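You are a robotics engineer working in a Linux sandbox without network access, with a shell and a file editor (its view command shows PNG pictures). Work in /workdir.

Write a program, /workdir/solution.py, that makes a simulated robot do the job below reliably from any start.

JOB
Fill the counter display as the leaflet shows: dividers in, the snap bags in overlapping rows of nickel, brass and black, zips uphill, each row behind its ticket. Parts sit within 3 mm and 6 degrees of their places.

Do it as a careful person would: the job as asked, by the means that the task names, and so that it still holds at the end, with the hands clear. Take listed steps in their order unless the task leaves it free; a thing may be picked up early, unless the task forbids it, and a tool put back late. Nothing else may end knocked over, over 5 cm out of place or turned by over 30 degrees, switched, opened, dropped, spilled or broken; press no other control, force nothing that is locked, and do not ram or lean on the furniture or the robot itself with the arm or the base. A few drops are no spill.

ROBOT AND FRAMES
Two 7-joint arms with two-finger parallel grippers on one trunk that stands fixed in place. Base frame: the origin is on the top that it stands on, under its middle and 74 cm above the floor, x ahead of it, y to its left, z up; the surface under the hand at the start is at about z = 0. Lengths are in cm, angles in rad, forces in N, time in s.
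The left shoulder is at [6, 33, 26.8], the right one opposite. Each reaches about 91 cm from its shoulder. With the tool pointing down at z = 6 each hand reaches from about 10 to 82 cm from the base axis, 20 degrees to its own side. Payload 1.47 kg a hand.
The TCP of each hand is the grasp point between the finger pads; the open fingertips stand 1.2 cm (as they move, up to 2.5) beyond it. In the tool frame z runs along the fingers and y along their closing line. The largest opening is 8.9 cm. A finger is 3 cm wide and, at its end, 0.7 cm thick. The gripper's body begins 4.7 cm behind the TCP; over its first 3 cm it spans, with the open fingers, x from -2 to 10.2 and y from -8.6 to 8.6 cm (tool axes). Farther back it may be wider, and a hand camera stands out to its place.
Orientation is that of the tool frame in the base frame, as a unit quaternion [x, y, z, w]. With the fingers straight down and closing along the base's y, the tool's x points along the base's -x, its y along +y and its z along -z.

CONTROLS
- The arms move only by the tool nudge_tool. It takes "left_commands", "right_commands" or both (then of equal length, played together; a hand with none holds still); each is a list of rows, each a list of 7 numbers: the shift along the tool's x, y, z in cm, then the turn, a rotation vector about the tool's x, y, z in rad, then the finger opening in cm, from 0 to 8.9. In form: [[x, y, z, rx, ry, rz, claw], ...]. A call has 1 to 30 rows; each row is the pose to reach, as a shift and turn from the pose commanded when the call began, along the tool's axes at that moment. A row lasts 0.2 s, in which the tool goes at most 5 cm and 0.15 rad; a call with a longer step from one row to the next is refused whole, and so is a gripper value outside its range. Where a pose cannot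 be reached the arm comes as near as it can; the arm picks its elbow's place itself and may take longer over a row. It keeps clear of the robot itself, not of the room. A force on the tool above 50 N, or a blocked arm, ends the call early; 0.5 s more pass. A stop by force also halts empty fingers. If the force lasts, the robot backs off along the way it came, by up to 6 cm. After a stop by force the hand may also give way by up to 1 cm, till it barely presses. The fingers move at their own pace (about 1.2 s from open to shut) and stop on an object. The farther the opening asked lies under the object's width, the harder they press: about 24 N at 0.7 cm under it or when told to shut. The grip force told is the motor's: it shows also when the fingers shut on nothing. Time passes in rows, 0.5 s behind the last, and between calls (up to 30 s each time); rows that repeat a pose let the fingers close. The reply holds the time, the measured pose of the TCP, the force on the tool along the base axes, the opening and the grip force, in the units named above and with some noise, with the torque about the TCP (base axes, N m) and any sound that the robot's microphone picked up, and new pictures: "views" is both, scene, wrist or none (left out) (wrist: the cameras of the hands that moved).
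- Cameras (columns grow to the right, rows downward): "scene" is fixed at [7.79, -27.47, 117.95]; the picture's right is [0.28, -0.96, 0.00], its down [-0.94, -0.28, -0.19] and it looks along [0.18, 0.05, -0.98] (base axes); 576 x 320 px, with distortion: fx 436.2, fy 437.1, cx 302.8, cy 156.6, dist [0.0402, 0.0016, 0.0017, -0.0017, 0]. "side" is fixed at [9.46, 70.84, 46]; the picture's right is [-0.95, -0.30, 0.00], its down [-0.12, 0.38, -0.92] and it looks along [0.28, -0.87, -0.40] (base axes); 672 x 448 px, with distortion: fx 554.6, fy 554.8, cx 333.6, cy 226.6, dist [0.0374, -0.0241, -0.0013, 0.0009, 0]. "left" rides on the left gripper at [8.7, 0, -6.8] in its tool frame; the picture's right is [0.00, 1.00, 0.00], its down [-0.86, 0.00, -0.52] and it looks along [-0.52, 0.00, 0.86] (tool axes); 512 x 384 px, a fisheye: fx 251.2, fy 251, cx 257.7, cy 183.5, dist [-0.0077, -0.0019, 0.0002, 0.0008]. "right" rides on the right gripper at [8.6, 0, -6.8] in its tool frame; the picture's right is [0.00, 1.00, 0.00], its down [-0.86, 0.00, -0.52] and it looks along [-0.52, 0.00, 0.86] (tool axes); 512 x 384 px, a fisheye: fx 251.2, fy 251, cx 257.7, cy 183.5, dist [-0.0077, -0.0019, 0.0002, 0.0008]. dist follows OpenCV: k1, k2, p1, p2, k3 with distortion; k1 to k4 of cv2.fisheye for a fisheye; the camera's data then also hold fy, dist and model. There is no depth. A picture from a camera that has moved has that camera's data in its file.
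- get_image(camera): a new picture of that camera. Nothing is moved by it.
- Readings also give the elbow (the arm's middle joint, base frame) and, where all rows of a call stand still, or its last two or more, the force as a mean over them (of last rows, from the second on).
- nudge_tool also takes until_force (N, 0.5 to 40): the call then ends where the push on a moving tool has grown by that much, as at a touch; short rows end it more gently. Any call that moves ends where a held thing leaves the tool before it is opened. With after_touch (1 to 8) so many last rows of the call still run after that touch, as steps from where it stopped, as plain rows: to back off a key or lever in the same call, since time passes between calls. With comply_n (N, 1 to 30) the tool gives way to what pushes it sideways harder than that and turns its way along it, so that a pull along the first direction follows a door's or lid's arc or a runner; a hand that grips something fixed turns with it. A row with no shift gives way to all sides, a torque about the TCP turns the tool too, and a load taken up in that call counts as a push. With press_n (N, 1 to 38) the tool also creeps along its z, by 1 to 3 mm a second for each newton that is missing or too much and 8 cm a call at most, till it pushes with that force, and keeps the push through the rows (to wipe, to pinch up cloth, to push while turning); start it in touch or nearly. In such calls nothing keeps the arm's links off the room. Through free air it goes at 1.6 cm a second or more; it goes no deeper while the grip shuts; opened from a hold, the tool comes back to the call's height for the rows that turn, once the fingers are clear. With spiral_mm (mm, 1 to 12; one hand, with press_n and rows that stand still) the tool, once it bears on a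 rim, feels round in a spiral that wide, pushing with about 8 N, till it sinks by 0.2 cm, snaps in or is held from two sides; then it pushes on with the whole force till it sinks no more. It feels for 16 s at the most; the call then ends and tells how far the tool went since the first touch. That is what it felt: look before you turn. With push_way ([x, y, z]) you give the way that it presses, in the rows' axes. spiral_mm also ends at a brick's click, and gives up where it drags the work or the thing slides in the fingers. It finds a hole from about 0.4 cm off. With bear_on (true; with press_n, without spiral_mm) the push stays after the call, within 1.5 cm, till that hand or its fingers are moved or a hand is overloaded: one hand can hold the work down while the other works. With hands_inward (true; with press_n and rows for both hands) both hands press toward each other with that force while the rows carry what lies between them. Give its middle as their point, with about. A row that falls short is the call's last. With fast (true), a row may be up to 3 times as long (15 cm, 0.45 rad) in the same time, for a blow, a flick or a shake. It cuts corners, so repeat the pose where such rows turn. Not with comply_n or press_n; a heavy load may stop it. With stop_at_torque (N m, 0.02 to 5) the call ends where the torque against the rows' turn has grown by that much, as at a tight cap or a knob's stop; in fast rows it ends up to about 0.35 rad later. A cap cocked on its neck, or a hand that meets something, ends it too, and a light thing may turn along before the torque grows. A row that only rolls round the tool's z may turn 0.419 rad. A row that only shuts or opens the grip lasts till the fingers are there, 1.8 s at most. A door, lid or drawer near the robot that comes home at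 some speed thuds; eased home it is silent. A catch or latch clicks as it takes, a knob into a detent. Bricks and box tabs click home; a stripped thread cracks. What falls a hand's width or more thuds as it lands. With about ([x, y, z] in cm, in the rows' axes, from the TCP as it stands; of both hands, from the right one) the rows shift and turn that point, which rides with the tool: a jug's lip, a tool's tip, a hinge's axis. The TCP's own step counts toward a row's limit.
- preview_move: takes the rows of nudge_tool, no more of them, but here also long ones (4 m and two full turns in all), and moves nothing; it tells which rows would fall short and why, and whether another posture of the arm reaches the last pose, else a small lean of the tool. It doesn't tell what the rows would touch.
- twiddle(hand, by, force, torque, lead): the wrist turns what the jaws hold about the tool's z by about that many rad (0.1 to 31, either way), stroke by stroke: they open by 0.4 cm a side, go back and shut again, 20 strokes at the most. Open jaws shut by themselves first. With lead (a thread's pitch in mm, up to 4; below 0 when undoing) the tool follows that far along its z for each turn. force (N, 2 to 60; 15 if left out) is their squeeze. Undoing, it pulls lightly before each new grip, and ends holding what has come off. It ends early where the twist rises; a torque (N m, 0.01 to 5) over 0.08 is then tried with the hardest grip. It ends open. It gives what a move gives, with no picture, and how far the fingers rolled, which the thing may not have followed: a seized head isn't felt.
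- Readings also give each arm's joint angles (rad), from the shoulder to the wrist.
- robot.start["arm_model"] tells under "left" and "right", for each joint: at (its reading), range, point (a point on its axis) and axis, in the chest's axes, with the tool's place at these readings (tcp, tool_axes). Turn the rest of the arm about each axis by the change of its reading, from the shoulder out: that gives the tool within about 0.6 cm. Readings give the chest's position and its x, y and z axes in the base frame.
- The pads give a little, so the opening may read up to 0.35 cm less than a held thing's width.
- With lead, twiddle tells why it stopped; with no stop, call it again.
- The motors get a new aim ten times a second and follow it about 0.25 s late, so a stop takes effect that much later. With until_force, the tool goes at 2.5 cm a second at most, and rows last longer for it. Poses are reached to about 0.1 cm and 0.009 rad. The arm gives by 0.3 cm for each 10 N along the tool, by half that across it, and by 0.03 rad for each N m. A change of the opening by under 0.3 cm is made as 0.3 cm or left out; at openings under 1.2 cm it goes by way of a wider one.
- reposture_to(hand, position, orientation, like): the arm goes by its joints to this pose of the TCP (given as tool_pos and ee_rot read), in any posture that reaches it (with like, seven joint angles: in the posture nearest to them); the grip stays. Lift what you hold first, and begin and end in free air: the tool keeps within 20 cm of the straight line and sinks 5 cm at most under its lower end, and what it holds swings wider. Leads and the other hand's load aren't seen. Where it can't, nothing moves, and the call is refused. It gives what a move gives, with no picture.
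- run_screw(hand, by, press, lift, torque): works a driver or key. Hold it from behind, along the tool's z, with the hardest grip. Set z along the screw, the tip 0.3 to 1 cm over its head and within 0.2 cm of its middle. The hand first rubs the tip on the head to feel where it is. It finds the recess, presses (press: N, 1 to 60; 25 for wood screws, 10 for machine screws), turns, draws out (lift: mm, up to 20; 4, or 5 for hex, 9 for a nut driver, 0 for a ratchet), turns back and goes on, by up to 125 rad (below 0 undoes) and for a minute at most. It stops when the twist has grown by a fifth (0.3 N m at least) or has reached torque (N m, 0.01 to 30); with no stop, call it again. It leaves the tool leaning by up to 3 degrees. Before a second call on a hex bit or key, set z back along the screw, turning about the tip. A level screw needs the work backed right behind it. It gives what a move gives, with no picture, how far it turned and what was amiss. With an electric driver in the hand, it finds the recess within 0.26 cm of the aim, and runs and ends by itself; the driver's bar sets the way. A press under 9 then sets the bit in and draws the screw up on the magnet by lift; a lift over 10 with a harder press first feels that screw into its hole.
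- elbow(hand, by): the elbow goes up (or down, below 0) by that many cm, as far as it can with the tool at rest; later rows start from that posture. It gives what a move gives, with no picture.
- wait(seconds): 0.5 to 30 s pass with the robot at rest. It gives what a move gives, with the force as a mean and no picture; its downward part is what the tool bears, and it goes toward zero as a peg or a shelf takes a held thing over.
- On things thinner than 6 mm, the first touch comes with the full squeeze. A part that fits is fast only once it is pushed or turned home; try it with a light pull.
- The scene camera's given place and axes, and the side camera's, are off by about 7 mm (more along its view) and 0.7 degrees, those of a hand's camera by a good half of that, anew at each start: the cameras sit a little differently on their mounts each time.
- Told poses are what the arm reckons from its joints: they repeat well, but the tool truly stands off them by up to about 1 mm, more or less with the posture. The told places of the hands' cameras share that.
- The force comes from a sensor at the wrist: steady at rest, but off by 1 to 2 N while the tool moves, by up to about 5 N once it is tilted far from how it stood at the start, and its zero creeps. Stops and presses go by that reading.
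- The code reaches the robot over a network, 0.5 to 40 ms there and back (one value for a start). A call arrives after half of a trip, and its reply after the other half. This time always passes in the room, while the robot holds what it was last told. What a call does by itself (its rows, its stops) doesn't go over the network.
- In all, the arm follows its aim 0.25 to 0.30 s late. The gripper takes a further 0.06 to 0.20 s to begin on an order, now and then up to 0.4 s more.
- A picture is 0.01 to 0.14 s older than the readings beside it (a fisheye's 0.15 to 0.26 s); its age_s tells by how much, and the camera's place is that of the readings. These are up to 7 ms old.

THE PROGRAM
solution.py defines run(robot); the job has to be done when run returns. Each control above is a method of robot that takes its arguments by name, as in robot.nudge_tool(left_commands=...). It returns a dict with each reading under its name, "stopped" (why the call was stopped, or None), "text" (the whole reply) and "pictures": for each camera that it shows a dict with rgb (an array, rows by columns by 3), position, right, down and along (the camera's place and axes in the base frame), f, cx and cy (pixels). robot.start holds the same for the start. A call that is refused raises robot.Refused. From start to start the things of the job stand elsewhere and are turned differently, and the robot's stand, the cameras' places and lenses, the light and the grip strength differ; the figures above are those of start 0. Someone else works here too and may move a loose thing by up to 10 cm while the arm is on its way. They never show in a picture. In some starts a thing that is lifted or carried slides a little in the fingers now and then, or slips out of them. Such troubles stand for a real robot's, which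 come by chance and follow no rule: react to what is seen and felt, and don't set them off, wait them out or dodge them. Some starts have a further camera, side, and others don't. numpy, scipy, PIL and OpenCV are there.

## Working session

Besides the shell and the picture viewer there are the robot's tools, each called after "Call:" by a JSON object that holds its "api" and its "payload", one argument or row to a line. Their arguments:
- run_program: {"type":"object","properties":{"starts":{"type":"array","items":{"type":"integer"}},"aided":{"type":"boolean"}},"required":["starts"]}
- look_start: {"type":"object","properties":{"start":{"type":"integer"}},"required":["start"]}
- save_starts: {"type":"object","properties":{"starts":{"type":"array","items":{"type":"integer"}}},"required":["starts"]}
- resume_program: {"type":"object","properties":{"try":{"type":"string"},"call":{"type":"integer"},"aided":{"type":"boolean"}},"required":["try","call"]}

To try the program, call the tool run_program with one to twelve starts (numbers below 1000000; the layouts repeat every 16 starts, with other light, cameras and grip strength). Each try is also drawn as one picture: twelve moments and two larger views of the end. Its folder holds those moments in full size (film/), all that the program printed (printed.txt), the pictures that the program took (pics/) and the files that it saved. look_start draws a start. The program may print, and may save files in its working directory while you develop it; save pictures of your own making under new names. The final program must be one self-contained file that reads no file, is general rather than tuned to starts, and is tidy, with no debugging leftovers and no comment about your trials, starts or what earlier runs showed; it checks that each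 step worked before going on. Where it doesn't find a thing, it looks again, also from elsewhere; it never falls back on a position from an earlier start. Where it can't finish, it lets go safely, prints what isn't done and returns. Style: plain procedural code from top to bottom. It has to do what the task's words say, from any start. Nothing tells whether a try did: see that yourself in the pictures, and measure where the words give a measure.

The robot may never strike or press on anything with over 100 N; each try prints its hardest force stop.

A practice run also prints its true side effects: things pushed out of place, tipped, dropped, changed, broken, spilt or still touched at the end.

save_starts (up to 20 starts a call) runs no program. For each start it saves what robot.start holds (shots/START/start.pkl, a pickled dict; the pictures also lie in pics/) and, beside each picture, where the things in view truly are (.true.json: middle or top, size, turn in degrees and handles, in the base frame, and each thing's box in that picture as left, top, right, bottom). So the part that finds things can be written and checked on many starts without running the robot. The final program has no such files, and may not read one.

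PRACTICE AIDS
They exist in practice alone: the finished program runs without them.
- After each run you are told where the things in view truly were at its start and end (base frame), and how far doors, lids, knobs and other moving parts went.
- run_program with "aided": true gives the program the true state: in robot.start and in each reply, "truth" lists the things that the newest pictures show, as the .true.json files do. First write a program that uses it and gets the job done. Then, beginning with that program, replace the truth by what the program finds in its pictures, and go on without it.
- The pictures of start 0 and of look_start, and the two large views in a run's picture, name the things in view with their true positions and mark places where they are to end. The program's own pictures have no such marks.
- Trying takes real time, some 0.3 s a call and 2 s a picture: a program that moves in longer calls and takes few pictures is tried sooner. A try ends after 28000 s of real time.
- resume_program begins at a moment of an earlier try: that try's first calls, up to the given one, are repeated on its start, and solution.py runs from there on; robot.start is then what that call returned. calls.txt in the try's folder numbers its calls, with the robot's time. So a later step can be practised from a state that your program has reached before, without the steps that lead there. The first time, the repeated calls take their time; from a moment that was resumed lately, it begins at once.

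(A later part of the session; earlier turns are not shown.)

```bash
cd /workdir; ls; ls dev; wc -l dev/p*.py
```

```text
dev
dev_bak1
dev_bak2
dev_bak3
dev_bak4
dev_bak5
dev_bak6
dev_bak7
dev_bak8
pics
runs
shots
solution.py
start0
v
a1.py
a10.py
a11.py
a2.py
a3.py
a4.py
a5.py
a50.py
a51.py
a52.py
a53.py
a54.py
a55.py
a56.py
a57.py
a6.py
a7.py
a8.py
a9.py
build.sh
cal8.pkl
cam.py
cases.py
dbg.py
dv.py
e1.py
e10.py
e11.py
e12.py
e13.py
e14.py
e15.py
e2.py
e20.py
e21.py
e22.py
e23.py
e24.py
e25.py
e26.py
e27.py
e3.py
e4.py
e5.py
e6.py
e7.py
e8.py
e9.py
ed.py
edgefit.py
fake.py
fit8.pkl
fitdisp.py
kin.py
p1_geom.py
p2_arm.py
p3_cam.py
p4_see.py
p5_job.py
rec.sh
rep.sh
t1.py
t10.py
t11.py
t12.py
t2.py
t20.py
t21.py
t22.py
t23.py
t24.py
t25.py
t26.py
t27.py
t28.py
t29.py
t3.py
t30.py
t31.py
t4.py
t40.py
t41.py
t42.py
t43.py
t44.py
t45.py
t46.py
t47.py
t48.py
t49.py
t5.py
t50.py
t51.py
t52.py
t53.py
t54.py
t6.py
t7.py
t8.py
t9.py
x1.py
x2.py
x3.py
x_case.py
x_data.py
x_drop.py
x_pinch.py
x_rec.py
x_tmp.py
xbase.py
  125 dev/p1_geom.py
  284 dev/p2_arm.py
   97 dev/p3_cam.py
  465 dev/p4_see.py
  791 dev/p5_job.py
 1762 total
```

```bash
cd /workdir; cat dev/p1_geom.py dev/p2_arm.py
```

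```text
"""Fill the counter display: dividers, three tiers of snap bags from the back, then the tickets.

Lengths are in cm and angles in rad. A pose is a pair (position, rotation matrix).
The display's frame has x to the right, y uphill and z up, seen from its ticket side.
"""
import cv2
import numpy as np
from scipy import ndimage
from scipy.optimize import least_squares
from scipy.spatial import ConvexHull
from scipy.spatial.distance import cdist
from scipy.spatial.transform import Rotation

HANDS = ('left', 'right')
FINISHES = ('nickel', 'brass', 'black')
X, Y, Z = np.eye(3)
TABLE = np.zeros(3), np.eye(3)

# The display.
LANE_X = {'nickel': -8.26, 'brass': 0.0, 'black': 8.26}
SLOT_X = 4.136
SLOPE = np.arctan(0.409)
RAMP_Y = (-9.36, -3.53, 2.30, 11.05)
STRIP_Y = (-4.02, 1.83, 10.40)
FLOOR_Z, WALL_Z = 0.4, 2.8
POCKET_Y, POCKET_Z = -10.61, 1.56


# ---------------------------------------------------------------- geometry

def turn(axis, angle):
    x, y, z = axis
    k, angle = np.array([[0, -z, y], [z, 0, -x], [-y, x, 0]]), np.asarray(angle)[..., None, None]
    return np.eye(3) + np.sin(angle) * k + (1 - np.cos(angle)) * k @ k


def rotvec(rot):
    return Rotation.from_matrix(rot).as_rotvec()


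def rotmat(vector):
    angle = np.linalg.norm(vector)
    return turn(vector / angle, angle) if angle > 1e-12 else np.eye(3)


def wrap(angle, period=2 * np.pi):
    return (angle + period / 2) % period - period / 2


def flat_pose(x, y, yaw, z=0.0):
    return np.array([x, y, z], float), turn(Z, yaw)


def yaw_of(rot):
    return np.arctan2(rot[1, 0], rot[0, 0])


def apply(pose, points):
    return np.asarray(points, float) @ pose[1].T + pose[0]


def chain(first, second):
    return apply(first, second[0]), first[1] @ second[1]


def invert(pose):
    return -pose[0] @ pose[1], pose[1].T


def shifted(pose, shift):
    return pose[0] + shift, pose[1]


def turned(pose, angle):
    return pose[0], pose[1] @ turn(Z, angle)


def apart(a, b):
    return np.hypot(a[0] - b[0], a[1] - b[1])


def tool_down(heading, pitch=0.0):
    """Fingers down, the camera looking toward heading; pitch swings the fingers that way too."""
    return turn(Z, heading) @ turn(Y, -pitch) @ np.diag([-1.0, 1.0, -1.0])


def corners(xs, ys, zs):
    return np.array([[x, y, z] for x in xs for y in ys for z in zs], float)


def solid(points):
    """The planes of the convex hull of the points."""
    return np.unique(ConvexHull(points).equations.round(6), axis=0)


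def placed(pose, planes):
    normals = planes[:, :3] @ pose[1].T
    return np.c_[normals, planes[:, 3] - normals @ pose[0]]


def distances(points, solids):
    """How far a cloud of points, or each of several clouds, keeps from each solid."""
    return [(points @ s[:, :3].T + s[:, 3]).max(-1).min(-1) for s in solids]


def clearance(points, solids):
    return min(distances(np.atleast_2d(points), solids), default=99.0)


def hidden(eye, points, solids):
    """Which points have one of the solids between them and the eye."""
    way = eye - points
    reach = np.linalg.norm(way, axis=-1)
    way = way / reach[..., None]
    out = np.zeros(points.shape[:-1], bool)
    for s in solids:
        rate = way @ s[:, :3].T
        rate = np.where(np.abs(rate) < 1e-9, 1e-9, rate)
        t = -(points @ s[:, :3].T + s[:, 3]) / rate
        enter = np.maximum(np.where(rate < 0, t, -1e9).max(-1), 0)
        leave = np.minimum(np.where(rate > 0, t, 1e9).min(-1), reach)
        out |= leave > enter + 0.06
    return out


# ---------------------------------------------------------------- arms

CARRY_FLOOR = 7.5
HIGH = 33.0
WALL_X = 71.0
RING = turn(Z, np.arange(16) * np.pi / 8) @ X
# Posture families: the joint that is held, its value, a seed for the wrist's bend, and a cost.
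FAMILIES = ((2, 0.0, 1.2, 0.0), (4, 2.5, -0.7, 0.5), (4, -2.5, -0.7, 0.5), (2, 0.7, 1.2, 0.7), (2, -0.7, 1.2, 0.7),
            (4, 2.0, -0.9, 1.0), (4, -2.0, -0.9, 1.0), (4, 2.85, -0.5, 0.6), (4, -2.85, -0.5, 0.6))


class Setback(Exception):
    """A step didn't work out."""


def read_arm(start, hand):
    model = start['arm_model'][hand]
    chest = np.array(start['chest position'], float), np.array(start['chest axes'], float).T
    axes = np.array(model['axis']) @ chest[1].T
    tool = apply(chest, model['tcp']), Rotation.from_matrix(chest[1] @ np.array(model['tool_axes']).T).as_matrix()
    points = apply(chest, model['point'])
    base = points[0] * [1, 1, 0]
    return {'zero': np.array(model['at']), 'range': np.array(model['range']), 'points': points, 'tool': tool,
            'axes': axes / np.linalg.norm(axes, axis=1)[:, None], 'base': base,
            'parked': solid(base + np.r_[11 * RING + 10 * Z, 11 * RING + 65 * Z])}


def forward(arm, joints):
    """The tool's pose, and a point and the axis of each joint, for one posture or a row of postures."""
    rot, shift = np.eye(3), np.zeros(3)
    points, axes = np.zeros((2, *joints.shape, 3))
    for i in range(7):
        points[..., i, :], axes[..., i, :] = rot @ arm['points'][i] + shift, rot @ arm['axes'][i]
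        rot = rot @ turn(arm['axes'][i], joints[..., i] - arm['zero'][i])
        shift = points[..., i, :] - rot @ arm['points'][i]
    return (rot @ arm['tool'][0] + shift, rot @ arm['tool'][1]), points, axes


def inverse(arm, pose, seed, held_joint):
    """Joints that reach the pose from the seed with one joint held, or None."""
    joints = np.array(seed, float)
    free = [i for i in range(7) if i != held_joint]
    for _ in range(30):
        (p, rot), points, axes = forward(arm, joints)
        miss = np.r_[(pose[0] - p) / 30, rotvec(pose[1] @ rot.T)]
        if np.abs(miss).max() < 3e-4:
            joints[[0, 2, 4, 6]] = wrap(joints[[0, 2, 4, 6]])
            return joints
        jac = np.r_[np.cross(axes, p - points).T / 30, axes.T][:, free]
        step = np.linalg.solve(jac.T @ jac + 1e-4 * np.eye(6), jac.T @ miss)
        joints[free] += step * min(1, 0.4 / np.abs(step).max())
    return None


def family_seed(arm, pose, family):
    joint, value, bend, _ = family
    wrist = pose[0] - 22 * pose[1][:, 2] - arm['base']
    seed = np.array([0, -0.6 + np.hypot(*wrist[:2]) / 45, 0, 3.4 - np.hypot(*wrist[:2]) / 32, 0, bend, 0])
    seed[joint] = value
    now = forward(arm, seed)[0][0] - arm['base']
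    seed[0] = wrap(np.arctan2(wrist[1], wrist[0]) - np.arctan2(now[1], now[0])) * np.sign(arm['axes'][0][2])
    rest = forward(arm, seed)[0][1].T @ pose[1]
    seed[6] = np.arctan2(rest[1, 0] - rest[0, 1], rest[0, 0] + rest[1, 1])
    seed[6] *= np.sign(arm['axes'][6] @ arm['tool'][1][:, 2])
    return seed


def strain(arm, joints):
    """How near a posture is to a joint's end or to a singular pose; inf where it is unusable."""
    if joints is None:
        return np.inf
    margin = np.minimum(joints - arm['range'][:, 0], arm['range'][:, 1] - joints)
    if margin.min() < 0.04 or joints[3] < 0.6 or joints[1] < -1.35 or abs(joints[0]) > 2.3:
        return np.inf
    return (3 * np.exp(-margin / 0.07).sum() + 4 * np.exp(-(joints[5] / 0.27) ** 2)
            + 3 * np.exp(-(joints[3] - 0.6) / 0.15) + 2 * max(0, -joints[1] - 0.9))


def fingertip(gap):
    """How far the fingertips stand beyond the TCP at this opening."""
    return np.sqrt(5.5 ** 2 - (gap / 2 - 0.894) ** 2) - 3.0


def hand_points(gap):
    """Points on the outside of the fingers, knuckles, body, camera and wrist, in the tool's frame."""
    g, tip = gap / 2, fingertip(gap)
    rings = [(1.5, g + 0.75, tip), (1.7, g + 1.6, tip - 3.7), (1.3, g + 4.1, tip - 6.1),
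             (2.2, 5.6, -4.7), (3.0, 5.8, -9), (3.2, 3.2, -15), (3.5, 3.5, -21), (4.5, 4.5, -27)]
    points = [corners((-a, 0, a), (-b, b), (z,)) for a, b, z in rings]
    camera = [corners((x,), (-1.9, 1.9), (z,)) for x, z in ((7.3, -7.5), (10.2, -5.9), (10.2, -9))]
    wrist = [corners((-4.5, 4.5), (0,), (-15, -21, -27)), corners((0,), (-4.5, 4.5), (-15, -21))]
    return np.vstack(points + camera + wrist)


def stand_solids(st):
    """The arms' columns, with the distance that the robot keeps from them, the camera post and the back wall."""
    columns = [solid(st['arms'][h]['base'] + np.r_[7.9 * RING - Z, 7.9 * RING + 33 * Z]) for h in HANDS]
    return columns + [solid(np.r_[6 * RING - Z, 6 * RING + 6 * Z]), solid(corners((-11, 9.5), (-4, 4), (7, 13.5))),
                      solid(np.r_[3.5 * RING, 3.5 * RING + [-14, 0, 65]]),
                      solid(corners((WALL_X, WALL_X + 60), (-200, 200), (0, 200)))]


def tall_solids(st):
    return st['stand'] + st['tall']


def margins(st, hand, joints, points):
    """For each posture: the hand's height, and how far it and the elbow keep from the upper arms and tall things."""
    (place, rot), pivots, axes = forward(st['arms'][hand], joints)
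    cloud = points @ rot.transpose(0, 2, 1) + place[:, None]
    upper = pivots[:, None, 1] + np.clip((cloud - pivots[:, None, 1]) @ axes[:, 2, :, None], 0, 30) * axes[:, None, 2]
    elbow = pivots[:, None, 3] + 7 * np.r_[np.eye(3), -np.eye(3)]
    return np.stack([cloud[..., 2].min(1), np.linalg.norm(cloud - upper, axis=2).min(1) - 8,
                     *distances(np.concatenate([cloud, elbow], 1), [st['arms'][other(hand)]['parked'], *tall_solids(st)])], 1)


def postures(st, hand, poses, gap):
    """Postures that take the hand through the poses with local moves, as (cost, joints at the first)."""
    arm, points = st['arms'][hand], hand_points(gap)
    if any(clearance(apply(pose, points), tall_solids(st)) < 0 or apart(pose[0] - 24 * pose[1][:, 2], arm['base']) > 73
           for pose in poses):
        return []
    found = []
    for family in FAMILIES:
        if len(found) >= 2 and family[3] > min(f[0] for f in found):
            continue
        path = [inverse(arm, poses[0], family_seed(arm, poses[0], family), family[0])]
        for pose in poses[1:]:
            path.append(None if path[-1] is None else inverse(arm, pose, path[-1], family[0]))
        cost = max(strain(arm, joints) for joints in path)
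        if cost < np.inf and np.ptp(path, axis=0).max() < 1.3:
            room = margins(st, hand, np.array(path), points)[:, 1:].min()
            if room >= 0:
                found.append((cost + family[3] + 2 * np.exp(-room / 0.7), path[0]))
    return sorted(found, key=lambda f: f[0])


def other(hand):
    return HANDS[1 - HANDS.index(hand)]


def joints_now(st, hand):
    return np.array(st['now'][hand + '_joint angles'])


def pose_now(st, hand):
    now = st['now']
    return np.array(now[hand + '_tool_pos'], float), Rotation.from_quat(now[hand + '_ee_rot']).as_matrix()


def gap_now(st, hand):
    return st['now'][hand + '_finger_gap']


def effort(a, b):
    return 0.15 * np.abs(a - b).max(-1) + 0.06 * np.abs(a - b).sum(-1)


def settle(st, hand, reply, aim):
    """Take note of a move's outcome. Returns whether the hand got to its aim; raises Setback if it lost its load."""
    st['now'] = reply
    arrived = not reply['stopped'] and np.linalg.norm(aim[0] - pose_now(st, hand)[0]) < 0.6
    st['aim'][hand] = aim if arrived else pose_now(st, hand)
    if st['load'] and ('left the tool' in (reply['stopped'] or '') or gap_now(st, hand) < st['load']['least gap']):
        name, st['load'], st['dropped'] = st['load']['name'], None, flat_pose(*st['aim'][hand][0][:2], 0)
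        st['falls'].append((name, st['dropped']))
        raise Setback(f'the {name} slipped out of the fingers')
    return arrived


def rows_to(st, hand, pose, step):
    """The first call's rows on the straight way to the pose, and whether they get there."""
    shift, rot = chain(invert(st['aim'][hand]), pose)
    move = np.r_[shift, rotvec(rot)]
    count = int(np.ceil(max(1, np.linalg.norm(shift) / step, np.linalg.norm(move[3:]) / min(0.12, step * 0.15))))
    return [[*map(float, move * k / count), st['gap'][hand]] for k in range(1, min(count, 30) + 1)], count <= 30


def slide(st, hand, pose, step=3.0, **guard):
    """Move the tool straight to the pose. Returns whether it got there without a stop."""
    while True:
        rows, last = rows_to(st, hand, pose, step)
        aim = chain(st['aim'][hand], (np.array(rows[-1][:3]), rotmat(np.array(rows[-1][3:6]))))
        arrived = settle(st, hand, st['robot'].nudge_tool(**{hand + '_commands': rows}, **guard), aim)
        if last or not arrived:
            return arrived


def can_slide(st, hand, pose):
    rows = rows_to(st, hand, pose, 1.5)[0]
    return 'fall short' not in st['robot'].preview_move(**{hand + '_commands': rows})['text']


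def set_gap(st, hand, gap):
    """Open or shut the fingers. Returns the opening that they reach."""
    if gap != st['gap'][hand]:
        st['gap'][hand] = float(gap)
        st['now'] = st['robot'].nudge_tool(**{hand + '_commands': [[0, 0, 0, 0, 0, 0, float(gap)]]})
    return gap_now(st, hand)


def route(st, hand, goal, points):
    """Postures that lead clear of everything from where the arm is to the goal, or None."""
    start, limits = joints_now(st, hand), st['arms'][hand]['range']
    ends = margins(st, hand, np.array([start, goal]), points).min(0)
    floor = CARRY_FLOOR if st['surveyed'] else HIGH - 5
    least = np.minimum(ends - 0.2, [floor] + [2.0] * (len(ends) - 1))

    def clear(a, b):
        return (margins(st, hand, np.linspace(a, b, 4 + int(9 * np.abs(a - b).max())), points) > least).all()

    if clear(start, goal):
        return [goal]
    stops = []
    for near, far in ((start, goal), (goal, start)):
        detours = st['dice'].normal(size=(70, 7)) * [0.3, 0.3, 0.3, 0.3, 0.3, 0.3, 0.4] - [0, 0, 0, 0.3, 0, 0, 0]
        share, size = st['dice'].uniform([[0], [0.3]], [[0.6], [1.5]], (70, 2, 1)).transpose(1, 0, 2)
        tries = np.clip(near + (far - near) * share ** 2 / 0.6 + detours * size, limits[:, 0] + 0.1, limits[:, 1] - 0.1)
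        stops.append([near] + [q for q in tries if strain(st['arms'][hand], q) < 5 and clear(near, q)])
    pairs = sorted(((a, b) for a in stops[0] for b in stops[1]),
                   key=lambda p: effort(start, p[0]) + effort(*p) + effort(p[1], goal)
                   + 0.25 * ((p[0] is not start) + (p[1] is not goal)))
    for a, b in pairs[1:500]:
        if clear(a, b):
            return [q for q in (a, b) if q is not start and q is not goal] + [goal]
    return None


def swing(st, hand, joints, pose=None, splits=3):
    """Go by the joints to a posture, in shorter pieces where the robot won't take it whole. Returns whether it did."""
    robot, here = st['robot'], joints_now(st, hand)
    pose = pose or forward(st['arms'][hand], joints)[0]
    try:
        reply = robot.reposture_to(hand=hand, position=pose[0].tolist(), like=joints.tolist(),
                                   orientation=Rotation.from_matrix(pose[1]).as_quat().tolist())
    except robot.Refused:
        if np.abs(joints - here).max() < 0.5 or not splits:
            return np.abs(joints - here).max() < 1.2 and can_slide(st, hand, pose) and slide(st, hand, pose)
        return swing(st, hand, (here + joints) / 2, None, splits - 1) and swing(st, hand, joints, pose, splits - 1)
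    arrived = settle(st, hand, reply, pose)
    if reply['stopped'] and 'left the tool' not in reply['stopped']:
        place = st['aim'][hand][0]
        st['tall'].append(solid(np.r_[place + 6 * RING + 3 * Z, place * [1, 1, 0] + 6 * RING]))
        rise(st, hand, place[2] + 8)
    return arrived


def travel(st, hand, pose, options):
    """Take the hand through free air to the pose, in the best of the given postures. Returns whether it got there."""
    take_over(st, hand)
    points = np.vstack([hand_points(gap_now(st, hand)), st['load']['points'] if st['load'] else np.zeros((0, 3))])
    options = sorted(options, key=lambda o: o[0] + effort(o[1], joints_now(st, hand)))
    for _, goal in (options[:3] * 2)[:4]:
        path = route(st, hand, goal, points)
        note('  route', path and len(path), goal) if not path or len(path) > 1 else 0  #dbg
        if path and all(swing(st, hand, joints, pose if joints is goal else None) for joints in path):
            return True
    return False


def rise(st, hand, height, step=3.0):
    here = st['aim'][hand]
    if here[0][2] < height - 0.2:
        slide(st, hand, shifted(here, (height - here[0][2]) * Z), step)


def park(st, hand):
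    """Swing an arm out to its own side, above everything on the table."""
    base = st['arms'][hand]['base']
    side = np.sign(base[1])
    rise(st, hand, 12)
    tries = [(base + [10, 44 * side, HIGH], tool_down(side * heading)) for heading in (0, -1.5, 3, -3)]
    options = [(o[0] + effort(o[1], joints_now(st, hand)), pose, o) for pose in tries
               for o in postures(st, hand, [pose], 8.9)[:1]]
    return any(travel(st, hand, pose, [o]) for _, pose, o in sorted(options, key=lambda o: o[0]))


def take_over(st, hand):
    """Only one arm works at a time; the other is parked."""
    if st['working'] != hand:
        st['working'] = other(hand)
        if not park(st, other(hand)):
            raise Setback(f"the {other(hand)} arm can't get out of the way")
        st['working'] = hand
```

```bash
cd /workdir; cat dev/p3_cam.py; sed -n 1,250p dev/p4_see.py
```

```text
# ---------------------------------------------------------------- cameras

def make_view(picture):
    axes = Rotation.from_matrix(np.stack([picture['right'], picture['down'], picture['along']], 1)).as_matrix()
    camera = np.array(picture['position'], float), axes
    return {'rgb': np.ascontiguousarray(picture['rgb']), 'told': camera, 'camera': camera, 'hand': None,
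            'focal': np.array([picture['f'], picture.get('fy', picture['f'])]),
            'centre': np.array([picture['cx'], picture['cy']]), 'fisheye': picture.get('model') == 'fisheye',
            'dist': np.r_[picture.get('dist', []), np.zeros(5)]}


def remount(view, mount):
    """Apply a hand camera's mounting error (shift and turn in its own axes) to a view."""
    view['camera'] = chain(view['told'], (mount[:3], rotmat(mount[3:])))
    return view


def snap(st, hand):
    """A picture from a hand's camera, once the arm has come to rest."""
    settle(st, hand, st['robot'].wait(seconds=0.5), st['aim'][hand])
    view, tool = make_view(st['robot'].get_image(camera=hand)['pictures'][hand]), pose_now(st, hand)
    view.update(hand=hand, gap=gap_now(st, hand), tool=tool, told=chain(tool, st['lens'][hand]))
    st['view'] = remount(view, st['mount'][hand])
    return view


def project(view, points):
    q = (points - view['camera'][0]) @ view['camera'][1]
    k = view['dist']
    if view['fisheye']:
        r = np.hypot(q[..., 0], q[..., 1]) + 1e-12
        angle = np.arctan2(r, q[..., 2])
        a2 = angle * angle
        xy = q[..., :2] * (angle * (1 + a2 * (k[0] + a2 * (k[1] + a2 * (k[2] + a2 * k[3])))) / r)[..., None]
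    else:
        a, b = (np.clip(q[..., i] / np.maximum(q[..., 2], 1e-3), -1.2, 1.2) for i in (0, 1))
        r2 = a * a + b * b
        s = 1 + r2 * (k[0] + r2 * (k[1] + r2 * k[4]))
        xy = np.stack([a * s + 2 * k[2] * a * b + k[3] * (r2 + 2 * a * a),
                       b * s + k[2] * (r2 + 2 * b * b) + 2 * k[3] * a * b], -1)
    return view['centre'] + view['focal'] * xy


def sample(image, pixels, fill=0):
    pixels = np.asarray(pixels, np.float32)
    flat = pixels.reshape(-1, pixels.shape[-2], 2)
    out = cv2.remap(image, flat[..., 0], flat[..., 1], cv2.INTER_LINEAR, borderValue=fill)
    return out.reshape(pixels.shape[:-1] + image.shape[2:])


def open_pixels(view):
    """1 where the picture shows the room, 0 outside the lens's circle and where the hand itself is."""
    if 'open' not in view:
        height, width = view['rgb'].shape[:2]
        mask = np.zeros((height, width), np.uint8)
        mask[2:-2, 2:-2] = 1
        if view['hand']:
            rows, cols = np.mgrid[:height, :width]
            mask[np.hypot(cols - width / 2, rows - height / 2) > 0.485 * width] = 0
            g, tip = view['gap'] / 2, fingertip(view['gap'])
            parts = [corners((-2, 0, 2.4), np.linspace(-6, 6, 7), (-4.4, -7))]
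            for side in (-1, 1):
                parts.append(corners((-1.8, 1.9), (side * (g - 0.15), side * (g + 1.05)), (tip + 0.15, tip - 6)))
                parts.append(np.r_[corners((-1.8, 2.1), (side * (g - 0.6), side * (g + 1.8)), (tip - 3.7, tip - 7)),
                                   corners((-1.5, 1.8), (side * (g + 5),), (tip - 5.6, tip - 8))])
            for part in parts:
                outline = project(view, apply(view['tool'], part)).astype(np.float32)
                cv2.fillConvexPoly(mask, cv2.convexHull(outline).round().astype(np.int32), 0)
        view['open'] = mask.astype(np.float32)
    return view['open']


def look_pose(st, hand, target, distance, heading, pitch):
    """The tool's pose that puts the target a little above the picture's middle, clear of the fingers."""
    rot = tool_down(heading, pitch)
    eye, axes = st['lens'][hand]
    return np.asarray(target, float) - rot @ (eye + distance * axes @ [0, -0.12, 1]), rot


def look(st, hand, target, distance, headings=None, pitch=-0.45):
    """Picture the target from the easiest of the headings. Returns the view, or None."""
    headings = np.arange(8) * np.pi / 4 if headings is None else headings
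    gap, here = gap_now(st, hand), joints_now(st, hand)
    for lean in (pitch, pitch + 0.35, pitch + 0.7):
        options = []
        for heading in headings:
            pose = look_pose(st, hand, target, distance, heading, lean)
            pose[0][2] = max(pose[0][2], CARRY_FLOOR + 2.5 if st['surveyed'] else HIGH)
            found = postures(st, hand, [pose], gap)
            if found:
                options.append((min(o[0] + effort(o[1], here) for o in found), pose, found))
        for _, pose, found in sorted(options, key=lambda o: o[0])[:3]:
            if travel(st, hand, pose, found):
                return snap(st, hand)
    return None


# ---------------------------------------------------------------- finding things in pictures

# Layers of a picture: four measures, then colour classes that run from 0 to 1.
LIGHT, HAZE, TINT, GLARE, BLUE, YELLOW, GREY, WOOD, WHITE, DARK, BARE = range(11)


def ramp(values, low, high):
    return np.clip((values - low) / (high - low), 0, 1)


def layers(view):
    """The picture's colours, judged against the wood (its warmest common tint) so that light and colour cast drop out."""
    if 'layers' not in view:
        rgb = cv2.GaussianBlur(view['rgb'].astype(np.float32), (0, 0), 0.6)
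        tint = np.log((rgb[..., 2] + 6) / (rgb[..., 0] + 6))
        lit = (open_pixels(view) > 0) & (rgb.sum(2) > 120) & (rgb.max(2) < 250)
        counts, bins = np.histogram(tint[lit], 160, (-1.5, 0.1))
        counts = ndimage.gaussian_filter1d(counts.astype(float), 3)
        tint -= bins[np.argmax((counts >= ndimage.maximum_filter1d(counts, 21)) & (counts >= 0.18 * counts.max()))]
        table = rgb[lit & (np.abs(tint) < 0.06)]
        wood = np.median(table, axis=0) if len(table) > 200 else np.array([155.0, 124.0, 84.0])
        haze = rgb[..., 2] / wood[2] - rgb[..., 0] / wood[0]
        grey = ramp(tint, 0.15, 0.35) * ramp(tint, 0.85, 0.7)
        yellow = ndimage.grey_closing(ramp(haze, -0.02, -0.12) * ramp(tint, -0.05, -0.25), 5)
        glare = cv2.GaussianBlur((view['rgb'][..., 0] / wood[0]) ** 2.2, (0, 0), 0.6)
        light = 0.7 * np.sqrt(rgb.sum(2) / wood.sum())
        blue, wooden = ramp(tint, 0.8, 0.95), ramp(np.abs(tint), 0.3, 0.17)
        dark = np.maximum(ndimage.grey_closing(ramp(light, 0.58, 0.3) * ramp(tint, -0.2, -0.06), 5) * (1 - blue),
                          grey * ramp(ndimage.grey_opening(light, 5), 0.7, 0.55))
        busy = ndimage.grey_closing(ndimage.gaussian_gradient_magnitude(np.log(light + 0.02), 1.0), 9)
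        view['layers'] = np.array([light, 0.5 * haze, 0.4 * tint, 0.3 * glare, blue, yellow, grey, wooden,
                                   ramp(haze, 0.1, 0.5) * grey, dark, wooden * ramp(busy, 0.018, 0.01)], np.float32)
    return view['layers']


def values_at(view, layer, points):
    """A layer's values at points of the room; nan where the picture doesn't show them."""
    pixels = project(view, points)
    return np.where(sample(open_pixels(view), pixels) > 0.99, sample(layers(view)[layer], pixels), np.nan)


def pattern(*groups):
    """A template from groups of (points, layer, weight of the whole group)."""
    return (np.vstack([g[0] for g in groups]), np.concatenate([[g[1]] * len(g[0]) for g in groups]),
            np.concatenate([[g[2] / len(g[0])] * len(g[0]) for g in groups]))


def outline(half_x, half_y, z, step):
    xs, ys = (np.linspace(-h, h, int(2 * h / step) + 2) for h in (half_x, half_y))
    return np.r_[corners(xs, (-half_y, half_y), (z,)), corners((-half_x, half_x), ys[1:-1], (z,))]


def search(views, template, frame, reach, cell, yaws, blockers=(), count=1, spacing=3.0):
    """The best places and turns of a template in a frame's plane, within reach of its origin, as (score, pose)."""
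    points, kinds, weights = template
    pad = int(np.hypot(points[:, 0], points[:, 1]).max() / cell) + 2
    xs, ys = (cell * np.arange(-int(r / cell) - pad, int(r / cell) + pad + 1) for r in np.broadcast_to(reach, 2))
    coarse = apply(frame, np.stack(np.broadcast_arrays(xs[::4, None], ys[None, ::4], 2.0), -1))
    clear = [cv2.resize((~hidden(v['camera'][0], coarse, blockers)).astype(np.float32), (len(ys), len(xs)))
             for v in views]
    maps = {}
    for z in np.unique(points[:, 2]):
        grid = apply(frame, np.stack(np.broadcast_arrays(xs[:, None], ys[None, :], z), -1))
        totals, shares = dict.fromkeys(kinds[points[:, 2] == z], 0.0), 0.003
        for view, free in zip(views, clear):
            pixels = project(view, grid).astype(np.float32)
            nearness = (30 / np.linalg.norm(grid - view['camera'][0], axis=-1)) ** 3
            share = (sample(open_pixels(view), pixels) * free * nearness).astype(np.float32)
            shares = shares + share
            for kind in totals:
                totals[kind] = totals[kind] + share * sample(layers(view)[kind], pixels)
        maps.update({(z, kind): total / shares for kind, total in totals.items()})
    rows, cols = len(xs) - 2 * pad, len(ys) - 2 * pad
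    best, best_yaw = np.full((rows, cols), -9.0, np.float32), np.zeros((rows, cols))
    for yaw in yaws:
        score = np.zeros((rows, cols), np.float32)
        steps = (points @ turn(Z, yaw).T / cell).round().astype(int) + pad
        for (i, j, _), z, kind, weight in zip(steps, points[:, 2], kinds, weights):
            score += np.float32(weight) * maps[z, kind][i:i + rows, j:j + cols]
        best_yaw[score > best] = yaw
        best = np.maximum(best, score)
    found = []
    for _ in range(count):
        i, j = np.unravel_index(np.argmax(best), best.shape)
        found.append((float(best[i, j]), chain(frame, flat_pose(xs[pad + i], ys[pad + j], best_yaw[i, j]))))
        best[np.hypot(np.arange(rows)[:, None] - i, np.arange(cols) - j) * cell < spacing] = -9
    return found


def match(views, template, shifts, rots):
    """How well a template of one layer fits the pictures at each of many poses above the table."""
    points, kinds, weights = template
    cloud = points @ rots.transpose(0, 2, 1) + shifts[:, None]
    values = np.array([values_at(view, kinds[0], cloud) for view in views])
    mean = np.nansum(values, 0) / np.maximum(np.isfinite(values).sum(0), 2)
    return mean @ weights + np.minimum(cloud[:, weights > 0, 2].min(1) + 0.1, 0)


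def search_space(views, template, place, dice, blockers):
    """Poses, turned any way, at which a flat template fits several pictures near a place; the best first.

    Random poses at points of the template's colour climb uphill, while the poor and the crowded ones drop out."""
    spots = place * [1, 1, 0] + dice.normal(size=(400, 500, 3)) * [7, 7, 0] + dice.uniform(0, 6, (400, 500, 1)) * Z
    colour = np.nan_to_num([values_at(view, template[1][0], spots) for view in views], nan=0.4).mean(0)
    colour *= np.min(distances(spots[:, :, None], blockers), 0) > 0
    shifts = dice.choice(spots[colour >= min(0.55, np.quantile(colour, 0.998))], 12000)
    yaw, roll, spin = dice.uniform(-np.pi, np.pi, (3, len(shifts)))
    rots = turn(Z, yaw) @ turn(X, roll) @ turn(Z, np.pi / 2 * (spin > 2))
    scores, arms = match(views, template, shifts, rots), np.abs(template[0]).max(0)[[1, 0, 0]]
    for keep, size in zip(np.geomspace(900, 100, 120).astype(int), np.geomspace(0.9, 0.07, 120)):
        merits = scores - apart(shifts.T, place) / 50
        order = np.argsort(-merits)[:4 * keep]
        crowd = np.tril(cdist(shifts[order], shifts[order]) < 1.5).sum(1)
        best = order[np.argsort(0.06 * np.log(crowd) - merits[order])[:keep]]
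        shifts, rots, scores = shifts[best], rots[best], scores[best]
        steps = dice.normal(size=(keep, 6)) * size * (dice.random((keep, 6)) < 0.5)
        tries = shifts + steps[:, :3], rots @ Rotation.from_rotvec(steps[:, 3:] / arms).as_matrix()
        new = match(views, template, *tries)
        better = new > scores
        shifts[better], rots[better], scores[better] = tries[0][better], tries[1][better], new[better]
    found = []
    for i in np.argsort(apart(shifts.T, place) / 50 - scores):
        if scores[i] > 0.3 and all(np.linalg.norm(shifts[i] - pose[0]) > 1.5 for pose in found):
            found.append((shifts[i], rots[i] @ turn(Y, np.pi * (rots[i][2, 2] < 0))))
    return found


def degrees(low, high, step):
    return np.radians(np.arange(low, high + step / 2, step))


def edge(a, b, across, layer, pieces, band=0.0, seen_from=(0, 0, 0)):
    """A straight edge that is brighter toward across or, with band, a dark (below 0: bright) stripe that half wide."""
    ends = np.linspace(a, b, pieces + 1)
    return np.array([[*ends[i], *ends[i + 1], *across, *seen_from, layer, band] for i in range(pieces)], float)


def measure(view, pose, edges, reach, blockers):
    """Where a picture shows the edges: their middles, the pixels found, the pixel normals and the contrasts."""
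    middle, eye = (edges[:, :3] + edges[:, 3:6]) / 2, view['camera'][0]
    facing = (((apply(invert(pose), eye) - middle) * edges[:, 9:12]).sum(1) > 1.3) | ~edges[:, 9:12].any(1)
    points = apply(pose, np.linspace(edges[:, :3], edges[:, 3:6], 7, axis=1))
    line = project(view, points)
    seen = (sample(open_pixels(view), line) > 0.99) & ~hidden(eye, points, blockers)
    along = line[:, -1] - line[:, 0]
    length = np.linalg.norm(along, axis=1)
    normal = along[:, ::-1] * [-1, 1] / (length[:, None] + 1e-9)
    scale = ((project(view, apply(pose, middle + 0.1 * edges[:, 6:9])) - line[:, 3]) * normal).sum(1) / 0.1
    use = facing & seen[:, 1:-1].all(1) & (length > 0.8) & (np.abs(scale) > 2.5)
    if not use.any():
        return np.zeros((0, 3)), np.zeros((0, 2)), np.zeros((0, 2)), np.zeros(0)
    line, normal = line[use], (normal * np.sign(scale)[:, None])[use]
    used, layer = np.unique(edges[use, 12].astype(int), return_inverse=True)
    band, index = edges[use, 13], np.arange(use.sum())
    half, steps = np.maximum(np.abs(scale[use] * band), 0.9), np.arange(-reach, reach + 0.01, 0.25)
    image = np.dstack(layers(view)[used])

    def rise_at(offset, sign):
        ends = []
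        for side in (1, -1):
            spots = line[:, :, None] + (steps + offset[:, None] + side)[:, None, :, None] * normal[:, None, None]
            spots = spots.astype(np.float32).reshape(len(index), -1, 2)
            values = cv2.remap(image, spots[..., 0], spots[..., 1], cv2.INTER_CUBIC, borderMode=cv2.BORDER_REPLICATE)
            ends.append(values.reshape(len(index), 7, len(steps), -1).mean(1))
        return sign[:, None] * (ends[0] - ends[1])[index, :, layer]

    stripe = (rise_at(half, np.sign(band)) + rise_at(-half, -np.sign(band))) / 2
    response = np.where(band[:, None] == 0, rise_at(0 * half, np.ones(len(index))), stripe)
    top = np.argmax(response, 1)
    k = np.clip(top, 1, len(steps) - 2)
    before, peak, after = (response[index, k + d] for d in (-1, 0, 1))
    offset = steps[k] + 0.25 * np.clip((before - after) / (2 * (before - 2 * peak + after) - 1e-9), -1, 1)
    return middle[use], line[:, 3] + offset[:, None] * normal, normal, np.where(top == k, peak, 0)


def fit(views, first, edges, reaches, slack, blockers=(), own=()):
    """Fit a thing's edges to pictures; slack is how far each of its six coordinates is likely to be off.

    Returns the pose, the share of the edges in sight that agree with it, and their number."""
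    values, slack, pose = np.zeros(6), np.array(slack, float), first

    def misses(values):
        pose = chain(first, (values[:3], rotmat(values[3:])))
        return pose, np.concatenate([((project(view, apply(pose, middle)) - pixel) * normal).sum(1)
                                     for view, (middle, pixel, normal, _) in zip(views, found)])

    def cost(values):
        miss = misses(values)[1][strong] / width
        return np.r_[np.sign(miss) * np.sqrt(np.log1p(miss ** 2)) * max(width / 0.3, 1), values / slack]

    for reach in reaches:
        found = [measure(view, pose, edges, reach, [*blockers, *(placed(pose, s) for s in own)]) for view in views]
        strong, width = np.concatenate([f[3] for f in found]) > 0.025, reach / 5
        if strong.sum() < 3:
            return pose, 0.0, 0
        values = least_squares(cost, values, x_scale=slack, max_nfev=10).x
        pose, miss = misses(values)
    agree = strong & (np.abs(miss) < 1)
    return pose, agree.mean(), int(agree.sum())


# ---------------------------------------------------------------- the display and the leaflets

def ramp_z(tier, y):
    return FLOOR_Z + (y - RAMP_Y[tier]) * np.tan(SLOPE)


def display_edges():
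    rows = []
    for side in (-1, 1):
        x = side * SLOT_X
        for tier, (near, far, pieces) in enumerate([(-7, -3.9, 3), (-1.2, 1.9, 3), (4.6, 10.2, 5)]):
            rows.append(edge([x, near, ramp_z(tier, near)], [x, far, ramp_z(tier, far)], X, LIGHT, pieces, 0.205))
        rows.append(edge([side * 12.56, -9, 3.32], [side * 12.56, 8, 3.32], -side * X, HAZE, 10, 0, -side * X))
    for x in LANE_X.values():
        for tier, y in enumerate(STRIP_Y):
            z = ramp_z(tier, y)
            rows.append(edge([x - 3.3, y, z], [x + 3.3, y, z], [0, -0.93, -0.37], LIGHT, 4))
        mouth = np.array([x, POCKET_Y, POCKET_Z])
        rows.append(edge(mouth - 2.6 * X, mouth + 2.6 * X, Y, LIGHT, 4, 0.24))
        rows.append(edge(mouth + [-3.2, -0.68, 0], mouth + [3.2, -0.68, 0], Y, HAZE, 4, 0, 5 * Y))
        for end in (-X, X):
            rows.append(edge(mouth + 3.11 * end - 0.12 * Y, mouth + 3.11 * end + 0.12 * Y, end, LIGHT, 1))
            rows.append(edge(mouth + 3.57 * end - 0.5 * Y, mouth + 3.57 * end + 0.5 * Y, -end, LIGHT, 1, 0, end / 3))
    rows.append(edge([-12, 11.38, 4.51], [12, 11.38, 4.51], -Y, HAZE, 12, 0, -Y))
    rows.append(edge([-12, -11.35, 0], [12, -11.35, 0], Z, HAZE, 12, 0, -Y))
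    return np.vstack(rows)


def display_solids():
    boxes = [((-12.45, 12.45), (-11.3, 11.3), (0, 0.35)), ((-12.45, 12.45), (11.1, 11.3), (0, 4.45)),
             ((-12.45, 12.45), (-9.5, -9.3), (0, 2.6)), ((-12.45, -12.25), (-9.5, 11.3), (0, 3.25)),
             ((12.25, 12.45), (-9.5, 11.3), (0, 3.25))]
    ramps = [[[x, y, z] for x in (-12.2, 12.2) for y in RAMP_Y[k:k + 2] for z in (0, ramp_z(k, y) - 0.05)]
             for k in range(3)]
    return [solid(corners(*box)) for box in boxes] + [solid(np.array(points)) for points in ramps]


DISPLAY_EDGES, DISPLAY_SOLIDS = display_edges(), display_solids()
DISPLAY_PATTERN = pattern((outline(11.7, 10.4, 3.0, 2.0), BLUE, 1), (outline(13.6, 12.4, 3.0, 2.0), BLUE, -1))
LEAFLET = solid(np.array([[x, y, z] for x in (-22.5, 22.5) for y, z in ((-10.7, 0), (4.5, 27.5), (10, 0))]))
LEAFLET_PATTERN = pattern(
    (corners(np.linspace(-20, 20, 15), (-8.8,), (0.5,)), WOOD, -0.4),
    (np.array([[x, -9.4 + 0.553 * z, z] for x in (-20, -10, 0, 10, 20) for z in (4, 9, 16, 24)]), WOOD, -0.6),
    (corners(np.linspace(-20, 20, 15), (-10.8,), (0.5,)), WOOD, 0.6),
    (np.array([[x, -9.4 + 0.553 * z, z] for x in (-22.2, 22.2) for z in (0.5, 4, 9)]), WOOD, 0.4))
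FLAT = (1, 1, 0.1, 0.003, 0.003, 0.1)
FREE = (1, 1, 0.5, 0.02, 0.02, 0.1)
```

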